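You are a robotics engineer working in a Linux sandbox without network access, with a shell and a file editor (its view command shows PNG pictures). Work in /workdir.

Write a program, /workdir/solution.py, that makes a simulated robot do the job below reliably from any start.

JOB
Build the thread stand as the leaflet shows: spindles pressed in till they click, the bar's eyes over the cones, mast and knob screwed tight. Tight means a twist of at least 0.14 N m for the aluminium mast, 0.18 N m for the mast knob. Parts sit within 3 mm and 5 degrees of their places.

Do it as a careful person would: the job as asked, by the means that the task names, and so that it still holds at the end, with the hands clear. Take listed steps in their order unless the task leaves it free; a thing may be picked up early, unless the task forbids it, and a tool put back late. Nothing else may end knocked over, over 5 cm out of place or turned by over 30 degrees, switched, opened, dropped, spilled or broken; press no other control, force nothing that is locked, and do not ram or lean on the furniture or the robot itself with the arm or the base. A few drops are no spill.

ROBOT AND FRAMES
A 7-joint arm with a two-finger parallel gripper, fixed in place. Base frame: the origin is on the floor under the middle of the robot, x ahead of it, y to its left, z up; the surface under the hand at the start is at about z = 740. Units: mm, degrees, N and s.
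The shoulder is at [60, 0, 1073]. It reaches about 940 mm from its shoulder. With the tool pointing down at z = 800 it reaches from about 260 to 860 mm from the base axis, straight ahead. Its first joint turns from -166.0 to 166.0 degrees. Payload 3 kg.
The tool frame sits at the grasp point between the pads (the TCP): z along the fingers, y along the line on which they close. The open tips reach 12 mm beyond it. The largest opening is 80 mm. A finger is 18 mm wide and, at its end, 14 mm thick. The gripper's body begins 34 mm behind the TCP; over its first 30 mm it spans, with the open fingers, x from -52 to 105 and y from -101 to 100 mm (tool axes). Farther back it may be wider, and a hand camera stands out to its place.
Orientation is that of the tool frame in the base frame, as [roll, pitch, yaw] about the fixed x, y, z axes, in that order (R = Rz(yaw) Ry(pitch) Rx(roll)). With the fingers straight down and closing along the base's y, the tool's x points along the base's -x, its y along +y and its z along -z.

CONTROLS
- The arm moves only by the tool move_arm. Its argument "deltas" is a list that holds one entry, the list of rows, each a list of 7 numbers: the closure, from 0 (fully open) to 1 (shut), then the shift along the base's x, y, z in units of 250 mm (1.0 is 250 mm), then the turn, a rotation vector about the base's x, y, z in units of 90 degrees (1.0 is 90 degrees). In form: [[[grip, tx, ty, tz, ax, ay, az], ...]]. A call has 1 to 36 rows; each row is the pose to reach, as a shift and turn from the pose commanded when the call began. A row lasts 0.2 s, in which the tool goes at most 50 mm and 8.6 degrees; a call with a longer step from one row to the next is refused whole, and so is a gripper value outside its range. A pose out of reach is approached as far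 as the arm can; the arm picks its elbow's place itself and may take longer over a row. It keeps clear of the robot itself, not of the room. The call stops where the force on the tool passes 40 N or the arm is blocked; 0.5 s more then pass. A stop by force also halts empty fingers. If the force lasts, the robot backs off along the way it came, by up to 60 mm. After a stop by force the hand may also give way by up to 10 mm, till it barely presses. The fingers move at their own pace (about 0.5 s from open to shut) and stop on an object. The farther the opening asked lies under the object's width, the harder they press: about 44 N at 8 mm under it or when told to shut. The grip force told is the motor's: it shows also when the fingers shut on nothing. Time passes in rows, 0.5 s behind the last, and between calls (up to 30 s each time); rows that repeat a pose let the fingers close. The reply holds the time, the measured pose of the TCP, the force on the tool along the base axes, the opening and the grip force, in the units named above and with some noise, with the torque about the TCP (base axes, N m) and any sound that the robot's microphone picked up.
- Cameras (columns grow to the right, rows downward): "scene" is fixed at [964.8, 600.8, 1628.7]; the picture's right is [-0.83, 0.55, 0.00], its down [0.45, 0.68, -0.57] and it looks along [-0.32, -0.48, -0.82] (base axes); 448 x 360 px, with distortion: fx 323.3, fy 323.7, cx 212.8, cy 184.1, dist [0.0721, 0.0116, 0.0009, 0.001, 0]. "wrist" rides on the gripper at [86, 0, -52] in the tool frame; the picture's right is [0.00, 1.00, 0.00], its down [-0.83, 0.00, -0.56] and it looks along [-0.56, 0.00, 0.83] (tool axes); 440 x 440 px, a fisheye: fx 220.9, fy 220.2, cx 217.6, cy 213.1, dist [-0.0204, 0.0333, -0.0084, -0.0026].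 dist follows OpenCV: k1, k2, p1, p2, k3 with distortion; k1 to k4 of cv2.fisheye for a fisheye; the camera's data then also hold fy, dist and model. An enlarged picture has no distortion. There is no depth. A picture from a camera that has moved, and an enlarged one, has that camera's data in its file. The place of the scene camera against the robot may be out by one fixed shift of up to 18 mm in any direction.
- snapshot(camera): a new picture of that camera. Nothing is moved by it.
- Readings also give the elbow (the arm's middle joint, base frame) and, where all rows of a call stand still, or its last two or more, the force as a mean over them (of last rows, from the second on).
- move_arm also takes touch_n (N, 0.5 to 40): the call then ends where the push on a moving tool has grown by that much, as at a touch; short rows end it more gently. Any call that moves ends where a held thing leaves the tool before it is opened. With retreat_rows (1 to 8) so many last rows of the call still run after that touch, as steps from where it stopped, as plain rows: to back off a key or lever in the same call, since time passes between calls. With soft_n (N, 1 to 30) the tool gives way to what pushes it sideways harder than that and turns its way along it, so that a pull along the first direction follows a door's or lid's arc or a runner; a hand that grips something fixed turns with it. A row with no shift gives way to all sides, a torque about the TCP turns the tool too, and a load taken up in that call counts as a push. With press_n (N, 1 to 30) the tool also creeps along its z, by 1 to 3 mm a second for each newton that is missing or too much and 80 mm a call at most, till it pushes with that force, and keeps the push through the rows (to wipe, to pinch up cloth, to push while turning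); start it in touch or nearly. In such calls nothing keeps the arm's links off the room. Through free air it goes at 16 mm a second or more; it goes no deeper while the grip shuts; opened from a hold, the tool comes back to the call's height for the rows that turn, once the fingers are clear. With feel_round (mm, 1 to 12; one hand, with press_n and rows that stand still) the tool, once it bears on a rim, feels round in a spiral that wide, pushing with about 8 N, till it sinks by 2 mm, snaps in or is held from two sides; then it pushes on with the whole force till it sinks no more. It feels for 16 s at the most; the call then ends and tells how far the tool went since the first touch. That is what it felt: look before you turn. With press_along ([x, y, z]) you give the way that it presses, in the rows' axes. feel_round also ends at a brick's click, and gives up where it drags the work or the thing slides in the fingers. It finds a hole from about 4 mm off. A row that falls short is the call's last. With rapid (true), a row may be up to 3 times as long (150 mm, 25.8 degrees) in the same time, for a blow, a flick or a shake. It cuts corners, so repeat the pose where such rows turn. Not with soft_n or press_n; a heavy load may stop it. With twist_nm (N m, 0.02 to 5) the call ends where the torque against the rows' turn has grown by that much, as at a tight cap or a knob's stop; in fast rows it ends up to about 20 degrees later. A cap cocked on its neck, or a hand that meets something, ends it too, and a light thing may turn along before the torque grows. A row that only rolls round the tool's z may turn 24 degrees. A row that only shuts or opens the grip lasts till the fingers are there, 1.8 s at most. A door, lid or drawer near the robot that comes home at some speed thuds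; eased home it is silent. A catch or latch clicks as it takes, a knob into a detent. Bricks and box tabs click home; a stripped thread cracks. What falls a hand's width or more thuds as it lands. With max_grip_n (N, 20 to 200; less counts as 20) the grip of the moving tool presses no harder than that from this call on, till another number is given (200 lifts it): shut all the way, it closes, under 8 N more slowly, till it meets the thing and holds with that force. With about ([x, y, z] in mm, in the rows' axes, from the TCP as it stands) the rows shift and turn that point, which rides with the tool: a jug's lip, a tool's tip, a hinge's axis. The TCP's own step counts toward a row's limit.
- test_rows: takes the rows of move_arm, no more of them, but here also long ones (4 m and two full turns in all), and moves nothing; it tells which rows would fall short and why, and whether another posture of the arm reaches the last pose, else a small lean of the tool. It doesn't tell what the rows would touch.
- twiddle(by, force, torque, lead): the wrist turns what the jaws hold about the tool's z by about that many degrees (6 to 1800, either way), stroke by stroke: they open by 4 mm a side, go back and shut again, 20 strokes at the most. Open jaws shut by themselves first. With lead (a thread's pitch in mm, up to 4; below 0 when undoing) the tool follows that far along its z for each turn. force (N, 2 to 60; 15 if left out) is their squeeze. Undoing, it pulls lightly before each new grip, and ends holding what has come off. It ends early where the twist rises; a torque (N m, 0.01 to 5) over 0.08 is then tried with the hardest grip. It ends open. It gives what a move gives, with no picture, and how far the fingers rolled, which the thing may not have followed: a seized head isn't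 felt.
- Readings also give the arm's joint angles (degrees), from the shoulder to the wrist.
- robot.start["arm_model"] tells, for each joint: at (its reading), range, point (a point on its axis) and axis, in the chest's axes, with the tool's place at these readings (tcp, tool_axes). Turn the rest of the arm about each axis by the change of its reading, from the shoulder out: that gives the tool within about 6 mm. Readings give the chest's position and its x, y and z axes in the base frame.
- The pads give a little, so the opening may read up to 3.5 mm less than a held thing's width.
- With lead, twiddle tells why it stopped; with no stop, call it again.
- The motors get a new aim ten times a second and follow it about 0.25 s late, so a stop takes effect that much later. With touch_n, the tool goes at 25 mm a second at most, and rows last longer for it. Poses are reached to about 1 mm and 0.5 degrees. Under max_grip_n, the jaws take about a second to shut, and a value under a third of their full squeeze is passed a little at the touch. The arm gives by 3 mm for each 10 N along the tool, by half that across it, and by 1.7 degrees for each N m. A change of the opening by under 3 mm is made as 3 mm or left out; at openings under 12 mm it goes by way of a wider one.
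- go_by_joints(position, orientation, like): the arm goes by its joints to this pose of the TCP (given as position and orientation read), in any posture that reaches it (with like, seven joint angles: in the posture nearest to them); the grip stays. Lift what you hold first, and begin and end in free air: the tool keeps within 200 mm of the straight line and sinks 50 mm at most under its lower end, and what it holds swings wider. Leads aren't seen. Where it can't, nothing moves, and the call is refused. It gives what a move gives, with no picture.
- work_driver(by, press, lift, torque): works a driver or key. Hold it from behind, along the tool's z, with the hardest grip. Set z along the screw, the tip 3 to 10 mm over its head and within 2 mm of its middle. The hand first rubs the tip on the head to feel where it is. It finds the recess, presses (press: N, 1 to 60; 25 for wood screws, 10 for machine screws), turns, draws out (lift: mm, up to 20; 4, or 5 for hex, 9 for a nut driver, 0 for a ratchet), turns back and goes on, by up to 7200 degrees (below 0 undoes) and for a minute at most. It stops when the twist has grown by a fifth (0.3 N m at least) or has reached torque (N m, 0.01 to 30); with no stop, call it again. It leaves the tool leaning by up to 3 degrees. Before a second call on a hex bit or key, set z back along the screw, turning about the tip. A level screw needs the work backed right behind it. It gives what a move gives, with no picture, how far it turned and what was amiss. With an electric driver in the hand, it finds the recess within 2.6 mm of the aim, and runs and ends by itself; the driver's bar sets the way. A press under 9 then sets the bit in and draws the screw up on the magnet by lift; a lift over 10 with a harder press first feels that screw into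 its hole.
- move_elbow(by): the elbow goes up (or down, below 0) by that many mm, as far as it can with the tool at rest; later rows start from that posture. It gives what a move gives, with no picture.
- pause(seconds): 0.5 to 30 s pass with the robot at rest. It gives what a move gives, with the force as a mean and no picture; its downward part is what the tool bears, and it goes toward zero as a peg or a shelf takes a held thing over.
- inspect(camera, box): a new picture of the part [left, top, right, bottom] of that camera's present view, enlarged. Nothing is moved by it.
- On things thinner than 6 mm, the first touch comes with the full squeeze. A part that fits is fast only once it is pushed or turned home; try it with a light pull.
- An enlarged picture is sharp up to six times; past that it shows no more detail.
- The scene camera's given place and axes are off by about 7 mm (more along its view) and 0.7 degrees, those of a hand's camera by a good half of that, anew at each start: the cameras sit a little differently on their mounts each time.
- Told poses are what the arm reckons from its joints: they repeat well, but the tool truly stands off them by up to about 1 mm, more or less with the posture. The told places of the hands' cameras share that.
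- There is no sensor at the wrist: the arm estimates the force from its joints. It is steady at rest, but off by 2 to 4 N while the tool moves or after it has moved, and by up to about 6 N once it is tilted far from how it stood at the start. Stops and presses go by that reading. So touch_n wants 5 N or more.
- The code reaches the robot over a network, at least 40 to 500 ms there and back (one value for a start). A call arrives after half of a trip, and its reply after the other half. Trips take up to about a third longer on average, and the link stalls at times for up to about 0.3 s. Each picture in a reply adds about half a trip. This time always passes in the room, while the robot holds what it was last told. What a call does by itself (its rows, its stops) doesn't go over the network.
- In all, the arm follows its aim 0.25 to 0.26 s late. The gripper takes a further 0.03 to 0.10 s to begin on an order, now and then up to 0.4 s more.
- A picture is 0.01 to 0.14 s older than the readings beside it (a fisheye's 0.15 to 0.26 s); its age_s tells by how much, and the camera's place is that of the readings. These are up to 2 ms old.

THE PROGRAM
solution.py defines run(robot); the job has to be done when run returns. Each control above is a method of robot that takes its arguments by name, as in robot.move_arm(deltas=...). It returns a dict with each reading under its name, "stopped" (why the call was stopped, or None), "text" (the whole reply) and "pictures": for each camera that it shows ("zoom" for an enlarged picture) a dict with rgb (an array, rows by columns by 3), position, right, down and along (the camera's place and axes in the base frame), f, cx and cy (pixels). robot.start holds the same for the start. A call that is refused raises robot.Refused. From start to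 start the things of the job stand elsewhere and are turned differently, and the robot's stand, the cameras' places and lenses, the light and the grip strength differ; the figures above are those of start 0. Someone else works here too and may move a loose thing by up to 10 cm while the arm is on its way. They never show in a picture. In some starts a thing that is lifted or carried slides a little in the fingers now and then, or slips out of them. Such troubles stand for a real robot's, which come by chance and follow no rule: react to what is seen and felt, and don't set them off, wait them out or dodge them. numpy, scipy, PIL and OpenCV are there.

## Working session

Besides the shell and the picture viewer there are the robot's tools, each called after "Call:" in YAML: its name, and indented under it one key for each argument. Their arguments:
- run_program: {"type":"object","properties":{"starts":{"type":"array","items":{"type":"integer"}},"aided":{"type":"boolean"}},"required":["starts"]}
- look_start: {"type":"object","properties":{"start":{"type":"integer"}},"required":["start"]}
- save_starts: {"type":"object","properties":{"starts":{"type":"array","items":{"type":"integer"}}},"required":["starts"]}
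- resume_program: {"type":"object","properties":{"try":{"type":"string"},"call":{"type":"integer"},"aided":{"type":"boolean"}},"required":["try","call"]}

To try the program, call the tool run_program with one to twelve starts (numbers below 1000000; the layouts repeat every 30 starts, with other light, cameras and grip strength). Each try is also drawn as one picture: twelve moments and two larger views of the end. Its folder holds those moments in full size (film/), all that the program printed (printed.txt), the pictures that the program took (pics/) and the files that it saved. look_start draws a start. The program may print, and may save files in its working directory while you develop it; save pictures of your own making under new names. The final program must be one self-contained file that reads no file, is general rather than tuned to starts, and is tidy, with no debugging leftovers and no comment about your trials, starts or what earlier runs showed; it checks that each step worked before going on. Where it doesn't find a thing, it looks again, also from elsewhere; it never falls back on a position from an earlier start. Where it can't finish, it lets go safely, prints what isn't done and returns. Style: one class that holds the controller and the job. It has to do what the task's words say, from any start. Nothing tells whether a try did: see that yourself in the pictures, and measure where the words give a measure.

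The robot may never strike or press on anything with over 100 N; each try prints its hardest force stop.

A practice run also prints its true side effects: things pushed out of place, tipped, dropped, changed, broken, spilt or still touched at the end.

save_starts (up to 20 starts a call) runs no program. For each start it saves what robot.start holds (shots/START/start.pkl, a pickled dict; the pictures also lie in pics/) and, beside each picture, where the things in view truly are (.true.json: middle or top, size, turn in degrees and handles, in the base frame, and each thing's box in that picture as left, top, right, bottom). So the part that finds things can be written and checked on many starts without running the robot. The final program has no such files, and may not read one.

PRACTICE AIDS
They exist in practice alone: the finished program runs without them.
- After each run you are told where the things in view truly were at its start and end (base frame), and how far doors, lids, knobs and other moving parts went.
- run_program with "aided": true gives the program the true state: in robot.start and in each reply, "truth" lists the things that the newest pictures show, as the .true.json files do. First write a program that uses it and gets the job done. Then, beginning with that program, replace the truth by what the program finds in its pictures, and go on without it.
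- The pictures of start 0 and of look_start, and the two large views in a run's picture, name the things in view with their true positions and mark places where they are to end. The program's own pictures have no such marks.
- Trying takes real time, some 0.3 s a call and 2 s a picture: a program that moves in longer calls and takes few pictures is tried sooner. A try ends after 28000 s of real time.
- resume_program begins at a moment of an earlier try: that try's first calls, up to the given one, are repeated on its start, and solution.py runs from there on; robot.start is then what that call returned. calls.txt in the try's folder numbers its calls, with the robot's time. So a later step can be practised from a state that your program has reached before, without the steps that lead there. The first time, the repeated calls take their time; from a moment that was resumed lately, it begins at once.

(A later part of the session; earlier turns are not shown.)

```bash
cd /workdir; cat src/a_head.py
```

```text
"""Builds the thread stand in the leaflet's order: spindles, mast, holders, cones, bar, knob.

Lengths are in mm, angles in degrees, poses are 4 x 4 matrices in the base frame. A thing's own
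frame has its origin in the middle of its underside and z pointing to its top.
"""
import functools
import itertools
from collections import namedtuple

import cv2
import numpy as np
from scipy.sparse.csgraph import dijkstra
from scipy.spatial.transform import Rotation

UP = np.array([0.0, 0.0, 1.0])
TABLE = 740.0
BOARD = 8.0

# The foot: its x runs from the red marks to the blue ones.
SOCKET_X, SOCKET_TOP = 58.0, 30.0
# Where parts are kept on their board, the rack. The other board is the tray.
ON_RACK = {'first spindle': (-70, 45, 8), 'second spindle': (-10, 45, 8), 'mast': (62, 45, 8), 'bar': (-25, -45, 16)}
# The rack's empty mast socket holds the knob on its rim, high enough for turning it over.
CRADLE = (62, 45, 26)

# Bodies for the collision checks: rounds are (x, y, z0, z1, r0, r1), boxes (x0, x1, y0, y1, z0, z1).
ROUNDS = {
    'spindle': [(0, 0, 0, 105, 6, 6)],
    'mast': [(0, 0, 0, 20, 9, 9), (0, 0, 20, 148, 6, 6), (0, 0, 148, 174, 12, 12), (0, 0, 174, 192, 3, 3)],
    'holder': [(0, 0, 0, 3, 28, 28), (0, 0, 3, 32, 17.3, 15)],
    'cone': [(0, 0, 0, 6, 21, 21), (0, 0, 6, 99, 27, 18.7), (0, 0, 99, 105, 11.5, 11.5)],
    'knob': [(0, 0, 0, 16, 15, 15)],
    'foot': [(-58, 0, 16, 30, 13, 13), (58, 0, 16, 30, 13, 13), (0, 0, 16, 22, 12, 12), (0, 0, 22, 35, 4, 4)],
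    'rack': [(-70, 45, 8, 23, 13, 13), (-10, 45, 8, 23, 13, 13), (62, 45, 8, 28, 15.5, 15.5)],
}
BOXES = {
    'foot': [(-100, 100, -47.5, 47.5, 0, 16)],
    'bar': [(-70, 70, -10, 10, 0, 8)],
    'tray': [(-100, 100, -85, 85, 0, 8)],
    'rack': [(-100, 100, -85, 85, 0, 8), (-68, -60, -63, -27, 8, 16), (10, 18, -63, -27, 8, 16)],
}
# The leaflet is a wedge: its printed face rises from y = 0 and leans back along +y.
LEAFLET_HALF, LEAFLET_LEAN, LEAFLET_TOP, LEAFLET_DEPTH = 210.0, 153.0, 265.0, 193.0

# The hand in the tool frame, and one finger from its pad's face outward.
HAND_BOXES = [(-20, 20, -101, 101, -55, -34), (-23, 23, -101, 101, -80, -55), (-26, 26, -101, 103, -112, -80),
              (-13, 13, 44, 103, -128, -112), (-38, 38, -88, -20, -148, -111), (-52, -30, -17, 17, -84, -47),
              (76, 108, -12, 12, -84, -51), (26, 52, -5, 5, -100, -80), (52, 78, -5, 5, -89, -69)]
HAND_ROUNDS = [(0, 0, -160, -111, 45, 45), (0, 0, -111, -94, 32, 32)]
FINGER_BOXES = [(-9, 9, 0, 14, -7, 12), (-10, 10, 8, 21, -17, -7), (-11, 11, 11, 27, -34, -17)]
# About how far the hand moves for a degree of each joint.
JOINT_LEVERS = np.array([16.0, 16, 10, 10, 5, 5, 5])
CAMERA_AT = np.array([86.0, 0.0, -52.0])
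CAMERA_ALONG = np.array([-0.5629, 0.0, 0.8265])

# Colours as ranges of log(red / green), log(blue / green) and log(brightness / the picture's median).
COLOURS = {
    'red': (0.45, 9, -0.5, 0.4, -9, 9), 'blue': (-9, 0.1, 0.3, 9, -9, 9), 'yellow': (-0.1, 0.33, -9, -0.55, -9, 9),
    'orange': (0.37, 1.1, -9, -0.55, -9, 9), 'wood': (-0.02, 0.45, -1.0, -0.08, -0.6, 9),
    'white': (-0.06, 0.17, -0.2, 0.12, -0.05, 9), 'iron': (-0.03, 0.4, -0.3, 0.25, -9, 0.1),
    'metal': (-0.2, 0.3, -0.5, 0.2, -9, 9), 'mat': (-0.4, -0.02, -0.35, 0.1, -9, 9),
}
# What shows of a turned part: rings (z, r), flanks (z0, r0, z1, r1) and belts of colour (z, r, colour).
TURNED = {
    'spindle': ([(105, 5), (104, 6), (1, 6)], [(2, 6, 103, 6)], [(z, 6, 'wood') for z in (25, 50, 75, 100)]),
    'mast': ([(191.3, 2), (174, 12), (151, 12), (18, 9), (0, 9)],
             [(1, 9, 17, 9), (22, 6, 146, 6), (151, 12, 173, 12), (176, 3, 189, 3)],
             [(60, 6, 'metal'), (120, 6, 'metal'), (160, 12, 'metal')]),
    'holder': ([(31.1, 6.5), (32, 13.5), (3, 28), (0.5, 28), (0, 6.5)], [(4, 17.3, 30, 15)],
               [(32, 11, 'white'), (3, 23, 'white'), (0, 20, 'white'), (18, 16, 'white')]),
    'cone': ([(105, 11.5), (105, 10), (98.5, 17.5), (96, 18.7), (7.7, 26.9), (0, 20.8)],
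             [(9, 26.9, 95, 18.8), (100, 11.8, 105, 11.5)],
             [(15, 26.4, None), (40, 24, None), (65, 22, None), (90, 19.6, None)]),
    'knob': ([(16, 12.1), (12, 14.7), (0, 14.7), (0, 3)], [(1, 14.9, 11, 14.9)],
             [(16, 8, 'orange'), (6, 15, 'orange'), (0, 10, 'orange')]),
}
# How a thing may rest, as (tilt of its z, height of its middle), and the slack of its pose about that.
RESTS = {
    'spindle': [(0, 52.5), (90, 6)], 'mast': [(0, 96), (89, 11)], 'holder': [(0, 16), (115, 19), (180, 16)],
    'cone': [(0, 52.5), (95, 22.5), (180, 52.5)], 'knob': [(0, 8), (90, 15), (180, 8)], 'bar': [(0, 4), (90, 10)],
    'foot': [(0, 17.5)], 'tray': [(0, 4)], 'leaflet': [(0, LEAFLET_TOP / 2)],
}
# Let go at these leans, the squat parts rock to the nearest of their rests.
RIGHTING = {'holder': [(40, 30.5)], 'knob': [(40, 16), (100, 16)]}
FOUND, SEEN_IN_HAND = 0.27, 0.12
FLAT_SLACK = np.array([5.0, 5, 0, 0, 0, 3])
FREE_SLACK = np.array([4.0, 4, 4, 8, 8, 8])
HELD_SLACK = np.array([0.15, 0.4, 0.5, 0.1, 0.4, 0.1])
FLANK_WEIGHT = np.array([1, 0.15])
SLIDES = np.arange(-7.5, 26, 0.75)
SWINGS = 7 * np.sinh(np.arange(-70, 71) * 0.04)

# The steps in the leaflet's order, each with the place of its part on the foot.
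SEATS = {
    'first spindle': (-SOCKET_X, 0, 16), 'second spindle': (SOCKET_X, 0, 16), 'mast': (0, 0, 22),
    'first holder': (-SOCKET_X, 0, 30), 'second holder': (SOCKET_X, 0, 30),
    'red cone': (-SOCKET_X, 0, 33), 'blue cone': (SOCKET_X, 0, 33), 'bar': (0, 0, 197), 'knob': (0, 0, 205),
}
# How a part is handled: the points (x, z) to take it at; then, as heights over its seat, where it enters,
# where it is surely in and where the hand stops; last, the play of the fit.
Handling = namedtuple('Handling', 'points entry inside low play')
HANDLING = {
    'spindle': Handling([(0, 85), (0, 78), (0, 55), (8, 64), (10.5, 64), (10.5, 80), (10.5, 96)], 14, 7, 1.3, 1.8),
    'mast': Handling([(0, 168), (0, 160), (3.5, 112), (5.5, 112), (4.5, 130), (4.5, 90)], 13, 8.5, 5, 1.4),
    'holder': Handling([(0, 28), (0, 32), (0, 22), (0, 12)], 91, 75, 37, 1.8),
    'cone': Handling([(0, 86), (0, 77), (0, 62), (0, 46), (0, 30), (0, 17)], 88, 15, 0, 3.5),
    'bar': Handling([(0, 13.5), (0, 15), (24, 13.5), (-24, 13.5), (48, 14), (-48, 14), (68, 15.5), (-68, 15.5)], 17, 9, 0, 1.1),
    'knob': Handling([(0, 15), (0, 17.5), (0, 10), (0, 1), (0, -2), (3, 15), (3, -2)], 9, 7.9, 6.5, 1.1),
}
# A part's pose in the tool frame when it was gripped, and the way down in that frame.
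Pick = namedtuple('Pick', 'in_hand down')
GRIP_TILTS = (0, 6, 12, 24, 36, 48, 60, 75, 90, 115, 135, 155)
BAR_ROLLS = (0, 8, -8, 15, -15)
# The twist that counts as tight (N m), the thread's pitch and its length.
Thread = namedtuple('Thread', 'tight pitch length')
THREADS = {'mast': Thread(0.14, 1.25, 5.0), 'knob': Thread(0.18, 1.0, 6.0)}
FIRM_TWIST, MOST_TWIST = 0.31, 0.5
# For its last turns the knob is taken as if it stood this high, or the fingertips would sweep the loose bar round.
TIPS_OFF_BAR = 3.5
HOVER = 25.0
# How far from the shoulder a seat is served with room to spare.
EASY_REACH = 785.0


def unit(v):
    v = np.asarray(v, float)
    return v / (np.linalg.norm(v, axis=-1, keepdims=True) + 1e-12)


def turn(vector):
    """Rotation matrices for rotation vectors in degrees."""
    vector = np.asarray(vector, float)
    return Rotation.from_rotvec(vector.reshape(-1, 3), degrees=True).as_matrix().reshape(vector.shape + (3,))


def turn_vector(matrix):
    return Rotation.from_matrix(matrix.reshape(-1, 3, 3)).as_rotvec(degrees=True).reshape(matrix.shape[:-1])


def pose(place=(0, 0, 0), axes=np.eye(3)):
    place, axes = np.asarray(place, float), np.asarray(axes, float)
    out = np.zeros(np.broadcast_shapes(place.shape[:-1], axes.shape[:-2]) + (4, 4))
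    out[..., :3, :3], out[..., :3, 3], out[..., 3, 3] = axes, place, 1.0
    return out


def shifted(poses, by):
    return pose(poses[..., :3, 3] + by, poses[..., :3, :3])


def on_table(where):
    return shifted(where, (TABLE - where[2, 3]) * UP)


def apply(poses, points):
    return np.asarray(points, float) @ np.swapaxes(poses[..., :3, :3], -1, -2) + poses[..., None, :3, 3]


def yawed(yaw):
    return turn(np.multiply.outer(yaw, UP))


def tool_axes(yaw, tilt=0.0):
    """The tool pointing down with its x at this yaw, then tilted so that the camera's side rises."""
    return yawed(yaw) @ turn(np.multiply.outer(tilt, [0.0, -1.0, 0.0])) @ np.diag([1.0, -1.0, -1.0])


def swing(start, end):
    """The shortest rotation vector that takes one direction to another."""
    across = np.cross(start, end)
    angle = np.degrees(np.arctan2(np.linalg.norm(across, axis=-1), np.sum(start * end, axis=-1)))
    return unit(across) * angle[..., None]


def angle_between(a, b):
    return np.degrees(np.arccos(np.clip(np.sum(unit(a) * unit(b), axis=-1), -1, 1)))


def between(a, b, part):
    """Poses that lie these parts of the way from a to b."""
    part = np.asarray(part, float)[..., None]
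    return pose(a[:3, 3] + part * (b - a)[:3, 3], turn(part * turn_vector(b[:3, :3] @ a[:3, :3].T)) @ a[:3, :3])


def near(a, b, distance, angle):
    return (np.linalg.norm(a[:3, 3] - b[:3, 3]) < distance
            and np.linalg.norm(turn_vector(a[:3, :3] @ b[:3, :3].T)) < angle)


def skin(boxes=(), rounds=(), gap=8.0):
    """Points on the surface of these bodies."""
    def spread(a, b):
        return np.linspace(a, b, max(2, int(np.ceil(abs(b - a) / gap)) + 1))
    points = []
    for box in boxes:
        grid = np.array(list(itertools.product(*(spread(*box[i:i + 2]) for i in (0, 2, 4)))))
        points.append(grid[(np.isclose(grid, box[0::2]) | np.isclose(grid, box[1::2])).any(axis=1)])
    for x, y, z0, z1, r0, r1 in rounds:
        around = np.linspace(0, 2 * np.pi, max(8, int(2 * np.pi * r0 / gap)), endpoint=False)
        for z in spread(z0, z1):
            r = np.interp(z, (z0, z1), (r0, r1))
            points.append(np.c_[x + r * np.cos(around), y + r * np.sin(around), np.full(len(around), z)])
    return np.vstack(points)


def grouped(points, splits=6):
    """The points halved again and again into groups of near ones."""
    groups = np.resize(points, (1, -(-len(points) // 2 ** splits) * 2 ** splits, 3))
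    for _ in range(splits):
        widest = np.ptp(groups, axis=1).argmax(axis=1)
        order = np.argsort(groups[np.arange(len(groups)), :, widest], axis=1)
        groups = np.take_along_axis(groups, order[..., None], axis=1).reshape(2 * len(groups), -1, 3)
    return groups


def distance_to(kind, points):
    """Signed distance from points in a thing's own frame to its body."""
    def outside(*gaps):
        return np.sqrt(sum(np.maximum(g, 0) ** 2 for g in gaps)) + np.minimum(np.maximum.reduce(gaps), 0)
    x, y, z = np.moveaxis(points, -1, 0)
    if kind == 'leaflet':
        face = (z * LEAFLET_LEAN - y * LEAFLET_TOP) / np.hypot(LEAFLET_LEAN, LEAFLET_TOP)
        return outside(np.abs(x) - LEAFLET_HALF, np.maximum.reduce([face, z - LEAFLET_TOP, y - LEAFLET_DEPTH])) - 4
    gaps = [outside(np.maximum(x0 - x, x - x1), np.maximum(y0 - y, y - y1), np.maximum(z0 - z, z - z1))
            for x0, x1, y0, y1, z0, z1 in BOXES.get(kind, ())]
    gaps += [outside(np.hypot(x - cx, y - cy) - np.interp(z, (z0, z1), (r0, r1)), np.maximum(z0 - z, z - z1))
             for cx, cy, z0, z1, r0, r1 in ROUNDS.get(kind, ())]
    return np.minimum.reduce(gaps)


def ring(x, y, z, radius, count=16):
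    around = np.linspace(0, 2 * np.pi, count, endpoint=False)
    cos, sin, zero = np.cos(around), np.sin(around), np.zeros(count)
    return np.c_[x + radius * cos, y + radius * sin, z + zero, -sin, cos, zero]


def stroke(start, end, gap=6.0):
    """Points and directions along a straight edge."""
    way = np.subtract(end, start)
    count = max(2, int(np.linalg.norm(way) / gap))
    return np.c_[start + np.outer((np.arange(count) + 0.5) / count, way), np.tile(unit(way), (count, 1))]


def oblong(x, y, z, half_x, half_y, gap=6.0, corner=0.0):
    edges = [stroke((x - half_x + corner, y + s * half_y, z), (x + half_x - corner, y + s * half_y, z), gap) for s in (-1, 1)]
    edges += [stroke((x + s * half_x, y - half_y + corner, z), (x + s * half_x, y + half_y - corner, z), gap) for s in (-1, 1)]
    return np.vstack(edges)


def flat_look(kind):
    """The edges (points and directions) and the colour spots of a thing that is not turned."""
    def spots(xs, ys, z, colour):
        return [((x, y, z), colour) for x in xs for y in ys]
    if kind == 'foot':
        edges = [oblong(x, y, 16, 14, 4, 3.0) for x in (-SOCKET_X, SOCKET_X) for y in (-36, 36)]
        edges += [oblong(0, 0, 13, 100, 47.5, 9.0, 27)]
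        edges += [ring(x, 0, SOCKET_TOP, r, 12) for x in (-SOCKET_X, SOCKET_X) for r in (13, 6.5)]
        colours = spots((-66, -50), (-36, 36), 16, 'red') + spots((50, 66), (-36, 36), 16, 'blue')
        colours += spots((-85, -28, 28, 85), (-18, 18), 16, 'iron')
    elif kind == 'bar':
        holes = [(0, 3.5)] + [(x, r) for x in (-SOCKET_X, SOCKET_X) for r in (4, 6)]
        edges = [oblong(0, 0, z, 70, 10, 4.0) for z in (0, 8)] + [ring(x, 0, z, r, 12) for z in (0, 8) for x, r in holes]
        colours = [spot for ys, z in (((-4, 4), 0), ((-4, 4), 8), ((-10, 10), 4))
                   for spot in spots((-45, -30, -15, 15, 30, 45), ys, z, 'yellow')]
    elif kind == 'leaflet':
        corners = [[(x, 0, 1), (x, LEAFLET_LEAN, LEAFLET_TOP)] for x in (-LEAFLET_HALF, LEAFLET_HALF)]
        edges = [stroke(*side, 10.0) for side in corners] + [stroke(*side, 10.0) for side in zip(*corners)]
        colours = [spot for part in (0.03, 0.25, 0.5, 0.75, 0.97) for spot in
                   spots((-200, -140, -60, 60, 140, 200), [part * LEAFLET_LEAN], part * LEAFLET_TOP, 'white')]
    else:
        edges = [oblong(0, 0, BOARD, 100, 85, 9.0)]
        colours = spots((-90, -35, 30, 90), (-76, -10, 20, 76), BOARD, 'wood')
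    return np.vstack(edges), colours


def turned_look(kind, eye):
    """The same for a turned part, seen from an eye in the plane of its x and z."""
    rings, flanks, belts = TURNED[kind]
    edges = [ring(0, 0, z, r, int(12 + r)) for z, r in rings]
    for z0, r0, z1, r1 in flanks:
        cos = np.clip((r0 + (r1 - r0) / (z1 - z0) * (eye[2] - z0)) / eye[0], -1, 1)
        for sin in np.sqrt(1 - cos ** 2) * np.array([-1, 1]):
            edge = stroke((r0 * cos, r0 * sin, z0), (r1 * cos, r1 * sin, z1), 4.0)
            edges.append(edge * (1, 1, 1, *[sin != 0] * 3))
    return np.vstack(edges), [(point[:3], colour) for z, r, colour in belts for point in ring(0, 0, z, r, 7)]


def bearing_of(vector):
    return np.degrees(np.arctan2(vector[..., 1], vector[..., 0]))


def kind_of(name):
    return name.split()[-1]


class Setback(Exception):
    """A step did not work as planned; it may be tried again."""
```

```bash
cd /workdir; cat src/b_motion.py; cat src/c_camera.py
```

```text
class ThreadStandBuilder:

    def __init__(self, robot):
        self.robot = robot
        self.reading = robot.start
        self.aim = self.tool
        self.heard = ''
        model = robot.start['arm_model']
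        chest = pose(robot.start['chest position'], np.array(robot.start['chest axes']).T)
        self.joint_zero = np.array(model['at'], float)
        self.joint_range = np.array(model['range'], float)
        self.joint_points = apply(chest, model['point'])
        self.joint_axes = unit(np.array(model['axis']) @ chest[:3, :3].T)
        self.tool_zero = chest @ pose(model['tcp'], Rotation.from_matrix(np.array(model['tool_axes']).T).as_matrix())
        self.hand_skin = skin(HAND_BOXES, HAND_ROUNDS)
        self.finger_skin = skin(FINGER_BOXES, gap=6.0)
        self.closure = float(np.clip(1 - robot.start['gripper_width'] / 80, 0, 1))
        self.camera_error = np.zeros(6)
        self.floor = TABLE + LEAFLET_TOP
        self.overviews = []
        self.first_overviews = []
        self.ruled_out = []
        self.calibrated = False
        self.looks = {}
        self.things = {}
        self.held = None
        self.in_hand = None
        self.picked = None
        self.misses = 0
        self.built = []
        self.lenses = {camera: self.view_of(picture, camera == 'wrist')
                       for camera, picture in robot.start['pictures'].items()}

    # ------------------------------------------------------------------ readings

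    def call(self, control, **arguments):
        reply = getattr(self.robot, control)(**arguments)
        if 'position' in reply:
            self.reading = reply
        self.heard += ' '.join(line for line in reply['text'].splitlines() if line.startswith('heard'))
        if self.held:
            self.things[self.held] = self.tool @ self.in_hand
        if control == 'twiddle':
            self.closure = float(np.clip(1 - self.opening / 80, 0, 1))
        if control == 'twiddle' or reply.get('stopped') or 'press_n' in arguments:
            self.aim = self.tool
        return reply

    @property
    def tool(self):
        axes = Rotation.from_euler('xyz', self.reading['orientation'], degrees=True).as_matrix()
        return pose(self.reading['position'], axes)

    @property
    def joints(self):
        return np.array(self.reading['joint angles'], float)

    @property
    def bent_joints(self):
        """The joints to plan from: a fully stretched elbow would not show which way it bends."""
        return np.where(np.arange(7) == 3, np.maximum(self.joints, 38), self.joints)

    @property
    def opening(self):
        return self.reading['gripper_width']

    # ------------------------------------------------------------------ kinematics

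    def forward(self, joints):
        """The tool's poses and the joints' points and axes, for rows of joint angles."""
        angles = np.radians(joints - self.joint_zero)
        axes, shift = np.tile(np.eye(3), (len(joints), 1, 1)), np.zeros((len(joints), 3))
        points, directions = np.empty((2, len(joints), 7, 3))
        for i, (point, (x, y, z)) in enumerate(zip(self.joint_points, self.joint_axes)):
            points[:, i], directions[:, i] = axes @ point + shift, axes @ (x, y, z)
            cross, angle = np.array([[0, -z, y], [z, 0, -x], [-y, x, 0]]), angles[:, i, None, None]
            axes = axes @ (np.eye(3) + np.sin(angle) * cross + (1 - np.cos(angle)) * (cross @ cross))
            shift = points[:, i] - axes @ point
        return pose(shift, axes) @ self.tool_zero, points, directions

    def converge(self, joints, goals, rounds, elbow_up=False):
        """Takes the least joint motion toward the goals, as the arm does. Gives joints and their room."""
        for _ in range(rounds + 1):
            tools, points, directions = self.forward(joints)
            miss = np.c_[(goals[:, :3, 3] - tools[:, :3, 3]) / 1000,
                         np.radians(turn_vector(goals[:, :3, :3] @ np.swapaxes(tools[:, :3, :3], 1, 2)))]
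            slopes = np.concatenate([np.cross(directions, tools[:, None, :3, 3] - points) / 1000, directions], axis=2)
            if elbow_up:
                slopes[:, 2] = 0
            normal = np.swapaxes(slopes, 1, 2) @ slopes + 1e-4 * np.eye(6)
            step = np.degrees(slopes @ np.linalg.solve(normal, miss[..., None]))[..., 0]
            joints = joints + step / np.maximum(1, np.abs(step).max(axis=1, keepdims=True) / 30)
        if elbow_up:
            joints[:, 6] = (joints[:, 6] - self.joint_range[6].mean() + 180) % 360 + self.joint_range[6].mean() - 180
        return joints, np.where(np.abs(miss).max(axis=1) < 0.002, self.joint_room(joints), -90)

    def joint_room(self, joints):
        """The degrees left to a joint's limit, to a stretched elbow or to a folded wrist."""
        room = np.minimum(joints - self.joint_range[:, 0], self.joint_range[:, 1] - joints).min(axis=1)
        return np.minimum.reduce([room, joints[:, 3] - 28, 145 - joints[:, 5]])

    def postures(self, goals):
        """Elbow-up joint angles for tool poses, with the degrees left to the nearest limit."""
        wrists = goals[:, :3, 3] - 200 * goals[:, :3, 2] - self.joint_points[0]
        bearing = bearing_of(wrists)
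        seeds = np.tile([0.0, 20, 0, 100, 0, 60, 0], (len(goals), 1))
        seeds[:, 0], seeds[:, 6] = bearing, bearing + 180 - self.split(goals)[1]
        return self.converge(self.converge(seeds, goals, 10, elbow_up=True)[0], goals, 3)

    @staticmethod
    def split(poses):
        """A tool's orientation as the swing of its z from straight down, and the yaw before that swing."""
        lean = swing(-UP, poses[..., :3, 2])
        level = np.swapaxes(turn(lean), -1, -2) @ poses[..., :3, :3]
        return lean, bearing_of(level[..., 0])

    # ------------------------------------------------------------------ clearance

    def around(self):
        """The things that are not in the hand."""
        return {name: where for name, where in self.things.items() if name != self.held}

    def clearance(self, tools, joints=None, opening=None, load=None, things=None, cap=30.0):
        """For each tool pose, the gap from hand, load (points in the tool frame) and arm to all around."""
        finger = self.finger_skin + (0, (self.opening if opening is None else opening) / 2, 0)
        own = np.vstack([self.hand_skin, finger, finger * (1, -1, 1)] + ([] if load is None else [load]))
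        groups = grouped(own)
        middles = groups.mean(axis=1)
        centres, radii = apply(tools, middles), np.linalg.norm(groups - middles[:, None], axis=2).max(axis=1)
        gaps = np.minimum(cap, (tools[:, 2, :3] @ own.T).min(axis=1) + tools[:, 2, 3] - self.floor)
        if joints is not None:
            balls, sizes = self.arm_balls(joints)
            gaps = np.minimum(gaps, (balls[..., 2] - sizes).min(axis=1) - self.floor)
            centres, radii = np.concatenate([centres, balls], axis=1), np.r_[radii, sizes]
        for name, where in (self.around() if things is None else things).items():
            kind, back = kind_of(name), np.linalg.inv(where)
            low, high = self.bounds(kind)
            local = apply(back, centres)
            outside = np.maximum.reduce(np.moveaxis(np.maximum(low - local, local - high), -1, 0))
            rows, columns = np.nonzero(outside < radii + gaps[:, None])
            if not len(rows):
                continue
            apart, hand = distance_to(kind, local[rows, columns]) - radii[columns], columns < len(groups)
            hand &= apart < gaps[rows]
            apart[hand] = distance_to(kind, apply(back @ tools[rows[hand]], groups[columns[hand]])).min(axis=1)
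            np.minimum.at(gaps, rows, apart)
        return gaps

    @staticmethod
    @functools.cache
    def bounds(kind):
        if kind == 'leaflet':
            return np.array([-LEAFLET_HALF, 0, 0]) - 8, np.array([LEAFLET_HALF, LEAFLET_DEPTH, LEAFLET_TOP]) + 8
        boxes = list(BOXES.get(kind, ())) + [(x - r, x + r, y - r, y + r, z0, z1)
                                             for x, y, z0, z1, r, _ in ROUNDS.get(kind, ())]
        return np.min(boxes, axis=0)[0::2], np.max(boxes, axis=0)[1::2]

    def arm_balls(self, joints):
        """Balls that enclose the arm from the shoulder to the flange."""
        tools, points, directions = self.forward(joints)
        elbow, wrist, along, side = points[:, 3], points[:, 5], directions[:, 4], directions[:, 5]
        housing = [tools[:, :3, 3] - back * tools[:, :3, 2] for back in (180, 207, 235)]
        balls = [(centre, 50) for centre in housing]
        balls += [(elbow + aside * directions[:, 3], 78) for aside in (-58, 0, 58)]
        balls += [(points[:, 1] + out * directions[:, 2], 80) for out in (150, 210, 270)]
        balls += [((housing[1] + wrist) / 2, 56)]
        balls += [(wrist - back * along + aside * side, size) for back, aside, size in
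                  ((0, 0, 58), (0, 70, 58), (60, 82, 46), (115, 80, 46), (170, 55, 54), (215, 15, 60), (260, 0, 60),
                   (305, 0, 60))]
        return np.stack([centre for centre, _ in balls], axis=1), np.array([size for _, size in balls], float)

    @staticmethod
    def skin_of(name):
        return skin(BOXES.get(kind_of(name), ()), ROUNDS.get(kind_of(name), ()))

    def width_in(self, name, in_hand, margin=0.0):
        """How wide a part is between the pads, or within a margin about them."""
        x, y, z = apply(in_hand, skin(BOXES.get(kind_of(name), ()), ROUNDS.get(kind_of(name), ()), gap=3.0)).T
        return 2 * np.abs(y[(np.abs(x) < 9 + margin) & (np.abs(z - 3) < 9 + margin)]).max(initial=0)

    def opening_for(self, name, in_hand):
        """The opening with which the fingers pass a part. Those at the mast's shaft must pass its head too."""
        return min(80.0, self.width_in(name, in_hand, 60.0 if name == 'mast' else 2.0) + 13)

    def load_points(self):
        """The held thing's surface in the tool frame."""
        return apply(self.in_hand, self.skin_of(self.held)) if self.held else None

    # ------------------------------------------------------------------ moving

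    def line(self, start, end, spin=0, step=40.0, turn_step=7.5):
        """Poses from start (left out) to end; spin adds whole turns of yaw to the shorter way round."""
        (lean0, yaw0), (lean1, yaw1) = self.split(start), self.split(end)
        yaw = (yaw1 - yaw0 + 180) % 360 - 180 + 360 * spin
        shift = end[:3, 3] - start[:3, 3]
        count = max(np.linalg.norm(shift) / step, (abs(yaw) + np.linalg.norm(lean1 - lean0)) / turn_step, 1)
        part = np.linspace(0, 1, int(np.ceil(count)) + 1)[1:]
        return pose(start[:3, 3] + part[:, None] * shift,
                    turn(lean0 + part[:, None] * (lean1 - lean0)) @ tool_axes(yaw0 + part * yaw))

    def run_rows(self, poses, **options):
        """Drives the tool through these poses, easing into the last. Gives the reason if it was stopped.

        Rows count from the pose last commanded, which is kept in self.aim and checked against the readings.
        """
        if not options:
            before = poses[-2] if len(poses) > 1 else self.aim
            poses = np.concatenate([poses[:-1], between(before, poses[-1], [0.6, 0.85, 0.95, 0.985, 1.0])])
        poses = np.concatenate([poses, poses[-1:]])
        for chunk in np.array_split(poses, 1 + len(poses) // 20):
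            rows = np.c_[np.full(len(chunk), self.closure), (chunk - self.aim)[:, :3, 3] / 250,
                         turn_vector(chunk[:, :3, :3] @ self.aim[:3, :3].T) / 90]
            stopped = self.call('move_arm', deltas=[rows.tolist()], **options)['stopped']
            if stopped:
                return stopped
            self.aim = chunk[-1]
        if np.linalg.norm(self.reading['force']) < 4.5:
            self.aim = between(self.aim, self.tool, 0.25 if near(self.aim, self.tool, 1.8, 0.8) else 0.9)
        return None

    def slide(self, goal, step=15.0, **options):
        """A straight move that may end at a touch. Gives the reason if it was stopped."""
        return self.run_rows(self.line(self.aim, goal, step=step, turn_step=5.0), **options)

    def set_opening(self, width, **options):
        self.closure = float(np.clip(1 - width / 80, 0, 1))
        return self.call('move_arm', deltas=[[[self.closure] + [0.0] * 6] * 2], **options)

    def routes(self, start, goal):
        """Corner poses of plain ways from start to goal, the low and short ones first, and the leg on which to turn."""
        low = min(start[2, 3], goal[2, 3])
        yield [start, goal], 0
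        for height in (low + 30, low + 70, low + 120, low + 180, 1080, 1160, 1240):
            above = [shifted(end, UP * max(0, height - end[2, 3])) for end in (start, goal)]
            yield [start, *above, goal], 1
            for push in (70, 140) if 'leaflet' in self.things else ():
                outer = [shifted(end, -push * self.things['leaflet'][:3, 1]) for end in above]
                yield [start, above[0], *outer, above[1], goal], 2
            for pull in (70, 160):
                yield [start, *(shifted(end, -pull * unit(end[:3, 3] * (1, 1, 0))) for end in above), goal], 1

    def plain_ways(self, goal, goal_joints):
        """Rows along each of the routes, turning the way round that the last joint allows."""
        change = goal_joints - self.joints
        shortest = (self.split(goal)[1] - self.split(self.aim)[1] + 180) % 360 - 180
        spin = int(np.round((change[0] + change[2] - change[6] - shortest) / 360))
        for corners, turning_leg in self.routes(self.aim, goal):
            yield np.concatenate([self.line(a, b, spin * (i == turning_leg), 30.0 if self.held else 45.0)
                                  for i, (a, b) in enumerate(zip(corners, corners[1:]))
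                                  if i == turning_leg or not np.allclose(a, b, atol=0.01)])

    def winding_ways(self, goal, goal_joints, clear):
        """Rows along the shortest ways through a net of random postures, whose links are checked as they are needed."""
        random, count = np.random.default_rng(), 600
        spread = np.exp(random.uniform(np.log(15), np.log(200), (count, 1)))
        stops = between(self.aim, goal, np.clip(random.uniform(-0.6, 1.6, count), 0, 1))
        shifts, leans = spread * random.normal(size=(2, count, 3))
        shifts[:, 2] = np.abs(shifts[:, 2])
        stops = pose(stops[:, :3, 3] + shifts, turn(leans * (0.06, 0.06, 0.5)) @ stops[:, :3, :3])
        nodes, room = self.postures(stops)
        nodes = np.vstack([self.converge(self.bent_joints[None], self.aim[None], 3)[0], goal_joints,
                           nodes[room > 10][clear(stops[room > 10], nodes[room > 10], 3.0)]])
        lengths = np.abs(nodes[:, None] - nodes) @ JOINT_LEVERS
        costs, legs = lengths ** 1.2 + 60, {}
        for _ in range(400):
            distances, onward = dijkstra(costs, indices=1, return_predecessors=True)
            if np.isinf(distances[0]):
                return
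            links = [(0, onward[0])]
            while links[-1][1] != 1:
                links.append((links[-1][1], onward[links[-1][1]]))
            for a, b in links:
                if (a, b) not in legs:
                    joints = np.linspace(nodes[a], nodes[b], 2 + int(lengths[a, b] / 35))[1:]
                    legs[a, b] = self.forward(joints)[0]
                    if not clear(legs[a, b], joints, 1.0).all():
                        break
            else:
                yield np.concatenate([legs[link] for link in links])
                a, b = links[random.integers(len(links))]
            costs[a, b] = costs[b, a] = np.inf

    def find_way(self, goal, winding=False):
        """Rows to the goal that keep clear of all things and of the joints' limits, or None."""
        ends, load = np.array([self.aim, goal]), self.load_points()
        (goal_joints,), (goal_room,) = self.postures(goal[None])
        if goal_room < 0:
            return None
        end_gaps = self.clearance(ends, np.array([self.joints, goal_joints]), load=load)
        least_room = min(3, self.joint_room(self.joints[None])[0] - 1)

        def clear(poses, joints, extra):
            away = np.linalg.norm(poses[:, None, :3, 3] - ends[:, :3, 3], axis=2)
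            wanted = (end_gaps - 1.5 + slope * away + np.minimum(extra, away / 10)).min(axis=1, initial=most + extra)
            return self.clearance(poses, joints, load=load) >= wanted

        def passable(rows):
            fine = np.concatenate([self.line(a, b, step=12.0, turn_step=4.0) for a, b in zip([self.aim, *rows], rows)])
            if not clear(fine, None, 0.0).all():
                return False
            joints = [self.bent_joints[None]]
            for row in rows:
                after, room = self.converge(joints[-1], row[None], 3)
                if room[0] < least_room:
                    return False
                joints.append(after)
            return clear(rows, np.vstack(joints[1:]), -3.0).all()
        for most, slope in ((20, 0.05), (8, 0)):
            ways = self.winding_ways(goal, goal_joints, clear) if winding else self.plain_ways(goal, goal_joints)
            for rows in filter(passable, itertools.islice(ways, 40)):
                return rows
        return None

    def lift_elbow(self, swivel=8.0):
        """Brings the elbow back to the top if it has swung aside by more than this. The tool stays where it is."""
        if abs(self.joints[2]) > 20:
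            self.call('move_elbow', by=150)
        wanted = self.postures(self.aim[None])[0][0]
        halfway = self.forward((self.joints + wanted)[None] / 2)[0][0]
        if abs(self.joints[2]) > swivel and near(halfway, self.aim, 10, 4) and np.abs(wanted - self.joints).max() < 60:
            self.aim = self.tool
            self.call('go_by_joints', position=self.reading['position'], orientation=self.reading['orientation'],
                      like=wanted.tolist())

    def travel(self, goal):
        """Takes the tool to a pose in free air."""
        for swivel, winding in ((30, False), (8, True), (0, True)):
            self.lift_elbow(swivel)
            rows = self.find_way(goal, winding)
            if rows is not None:
                return self.follow(rows)
        raise Setback('no clear way')

    def follow(self, rows):
        stopped = self.run_rows(rows)
        if stopped:
            raise Setback(f'stopped on the way: {stopped}')

    # ------------------------------------------------------------------ pictures

    def view_of(self, picture, wrist):
        view = {key: picture[key] for key in ('f', 'cx', 'cy')}
        view.update(rgb=np.asarray(picture['rgb']), eye=np.array(picture['position'], float),
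                    axes=unit([picture[key] for key in ('right', 'down', 'along')]),
                    fy=picture.get('fy', picture['f']), model=picture.get('model'), dist=picture.get('dist'),
                    tool=self.tool if wrist else None, opening=self.opening, load=self.load_points(), maps={})
        return view

    def snapshot(self, camera='wrist'):
        return self.view_of(self.call('snapshot', camera=camera)['pictures'][camera], camera == 'wrist')

    def close_up(self, place, size, camera='wrist'):
        """An enlarged picture that shows about `size` mm around a place."""
        lens = self.lenses[camera]
        if camera == 'wrist':
            moved = self.tool @ np.linalg.inv(lens['tool'])
            lens = dict(lens, eye=apply(moved, [lens['eye']])[0], axes=lens['axes'] @ moved[:3, :3].T, tool=self.tool)
        middle, distance = self.project(lens, np.asarray(place, float))
        height, width = lens['rgb'].shape[:2]
        half = np.clip(np.arctan(size / 2 / distance) * lens['f'], 36, 140)
        middle = np.clip(middle, half, np.array([width, height]) - half)
        box = [int(round(v)) for v in (*(middle - half), *(middle + half))]
        return self.view_of(self.call('inspect', camera=camera, box=box)['pictures']['zoom'], camera == 'wrist')

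    def true_camera(self, view, error=None):
        """A view's eye and axes, with the hand camera's mounting error taken out."""
        if view['tool'] is None:
            return view['eye'], view['axes']
        error, tool = self.camera_error if error is None else error, view['tool'][:3, :3]
        return view['eye'] + tool @ error[:3], view['axes'] @ turn(tool @ error[3:]).T

    def project(self, view, points, error=None):
        """Pixels of points, and their distances from the camera."""
        eye, axes = self.true_camera(view, error)
        x, y, z = np.moveaxis((points - eye) @ axes.T, -1, 0)
        off_axis, k = np.hypot(x, y) + 1e-9, view['dist']
        if view['model'] == 'fisheye':
            angle = np.minimum(np.arctan2(off_axis, z), 1.5)
            scale = angle * np.polyval([*k[::-1], 1], angle ** 2) / off_axis
        else:
            scale = 1 / np.maximum(z, 0.2 * off_axis)
            if view['model']:
                scale = scale * np.polyval([k[4], k[1], k[0], 1], np.minimum((off_axis * scale) ** 2, 1.5))
        pixels = np.stack([view['f'] * x * scale + view['cx'], view['fy'] * y * scale + view['cy']], axis=-1)
        return pixels, np.hypot(off_axis, z)

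    def hidden(self, points, eye, bodies, depth=1.0):
        """Which points lie behind one of these (kind, pose) bodies, seen from the eye(s)."""
        reach = np.linalg.norm(eye - points, axis=-1, keepdims=True)
        steps = np.minimum(np.r_[2:20:2, 20:100:4, 100:340:8], reach - 25)
        rays = points[..., None, :] + steps[..., None] * ((eye - points) / reach)[..., None, :]
        covered = np.zeros(rays.shape[:-1], bool)
        for kind, where in bodies:
            local = (rays - where[:3, 3]) @ where[:3, :3]
            low, high = self.bounds(kind)
            near = ((local > low) & (local < high)).all(axis=-1)
            if near.any():
                covered[near] |= distance_to(kind, local[near]) < -depth
        return covered.any(axis=-1)

    def bodies(self, *but):
        return [(kind_of(name), where) for name, where in self.around().items() if name not in but]

    def go_to_view(self, place, name=None, others=(), distance=230.0, tilts=(0, 17, 34), yaw_apart=0):
        """Aims the hand camera at a place, from a side that adds to the other views."""
        grid = np.array(list(itertools.product(np.arange(0, 360, 15.0), tilts, (1.0, 1.25, 1.6))))
        axes = tool_axes(grid[:, 0], grid[:, 1])
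        eyes = place - (distance * grid[:, 2:]) * (axes @ CAMERA_ALONG)
        goals = pose(eyes - axes @ CAMERA_AT, axes)
        joints, room = self.postures(goals)
        merit = -np.abs(joints - self.joints).sum(axis=1) / 100 - 4 * grid[:, 2]
        if name in SEATS:
            merit -= grid[:, 1] / 15
        for view in others:
            merit += np.minimum(angle_between(view['eye'] - place, eyes - place), 42) / 6
            merit += np.minimum(angle_between(view['tool'][:3, 0] * (1, 1, 0), axes[..., 0] * (1, 1, 0)), yaw_apart) / 10
        around = place + skin(rounds=[(0, 0, 0, 8, 14, 14)], gap=12.0)
        good = np.flatnonzero(room > 8)
        good = good[self.clearance(goals[good], joints[good], load=self.load_points()) > 22]
        merit[good] -= 12 * self.hidden(around[None], eyes[good, None], self.bodies(name)).mean(axis=1)
        good = good[np.argsort(-merit[good])]
        for best, winding in [(best, False) for best in good[:12]] + [(best, True) for best in good[:3]]:
            rows = self.find_way(goals[best], winding)
            if rows is not None:
                return self.follow(rows)
        raise Setback('no place to look from')
```

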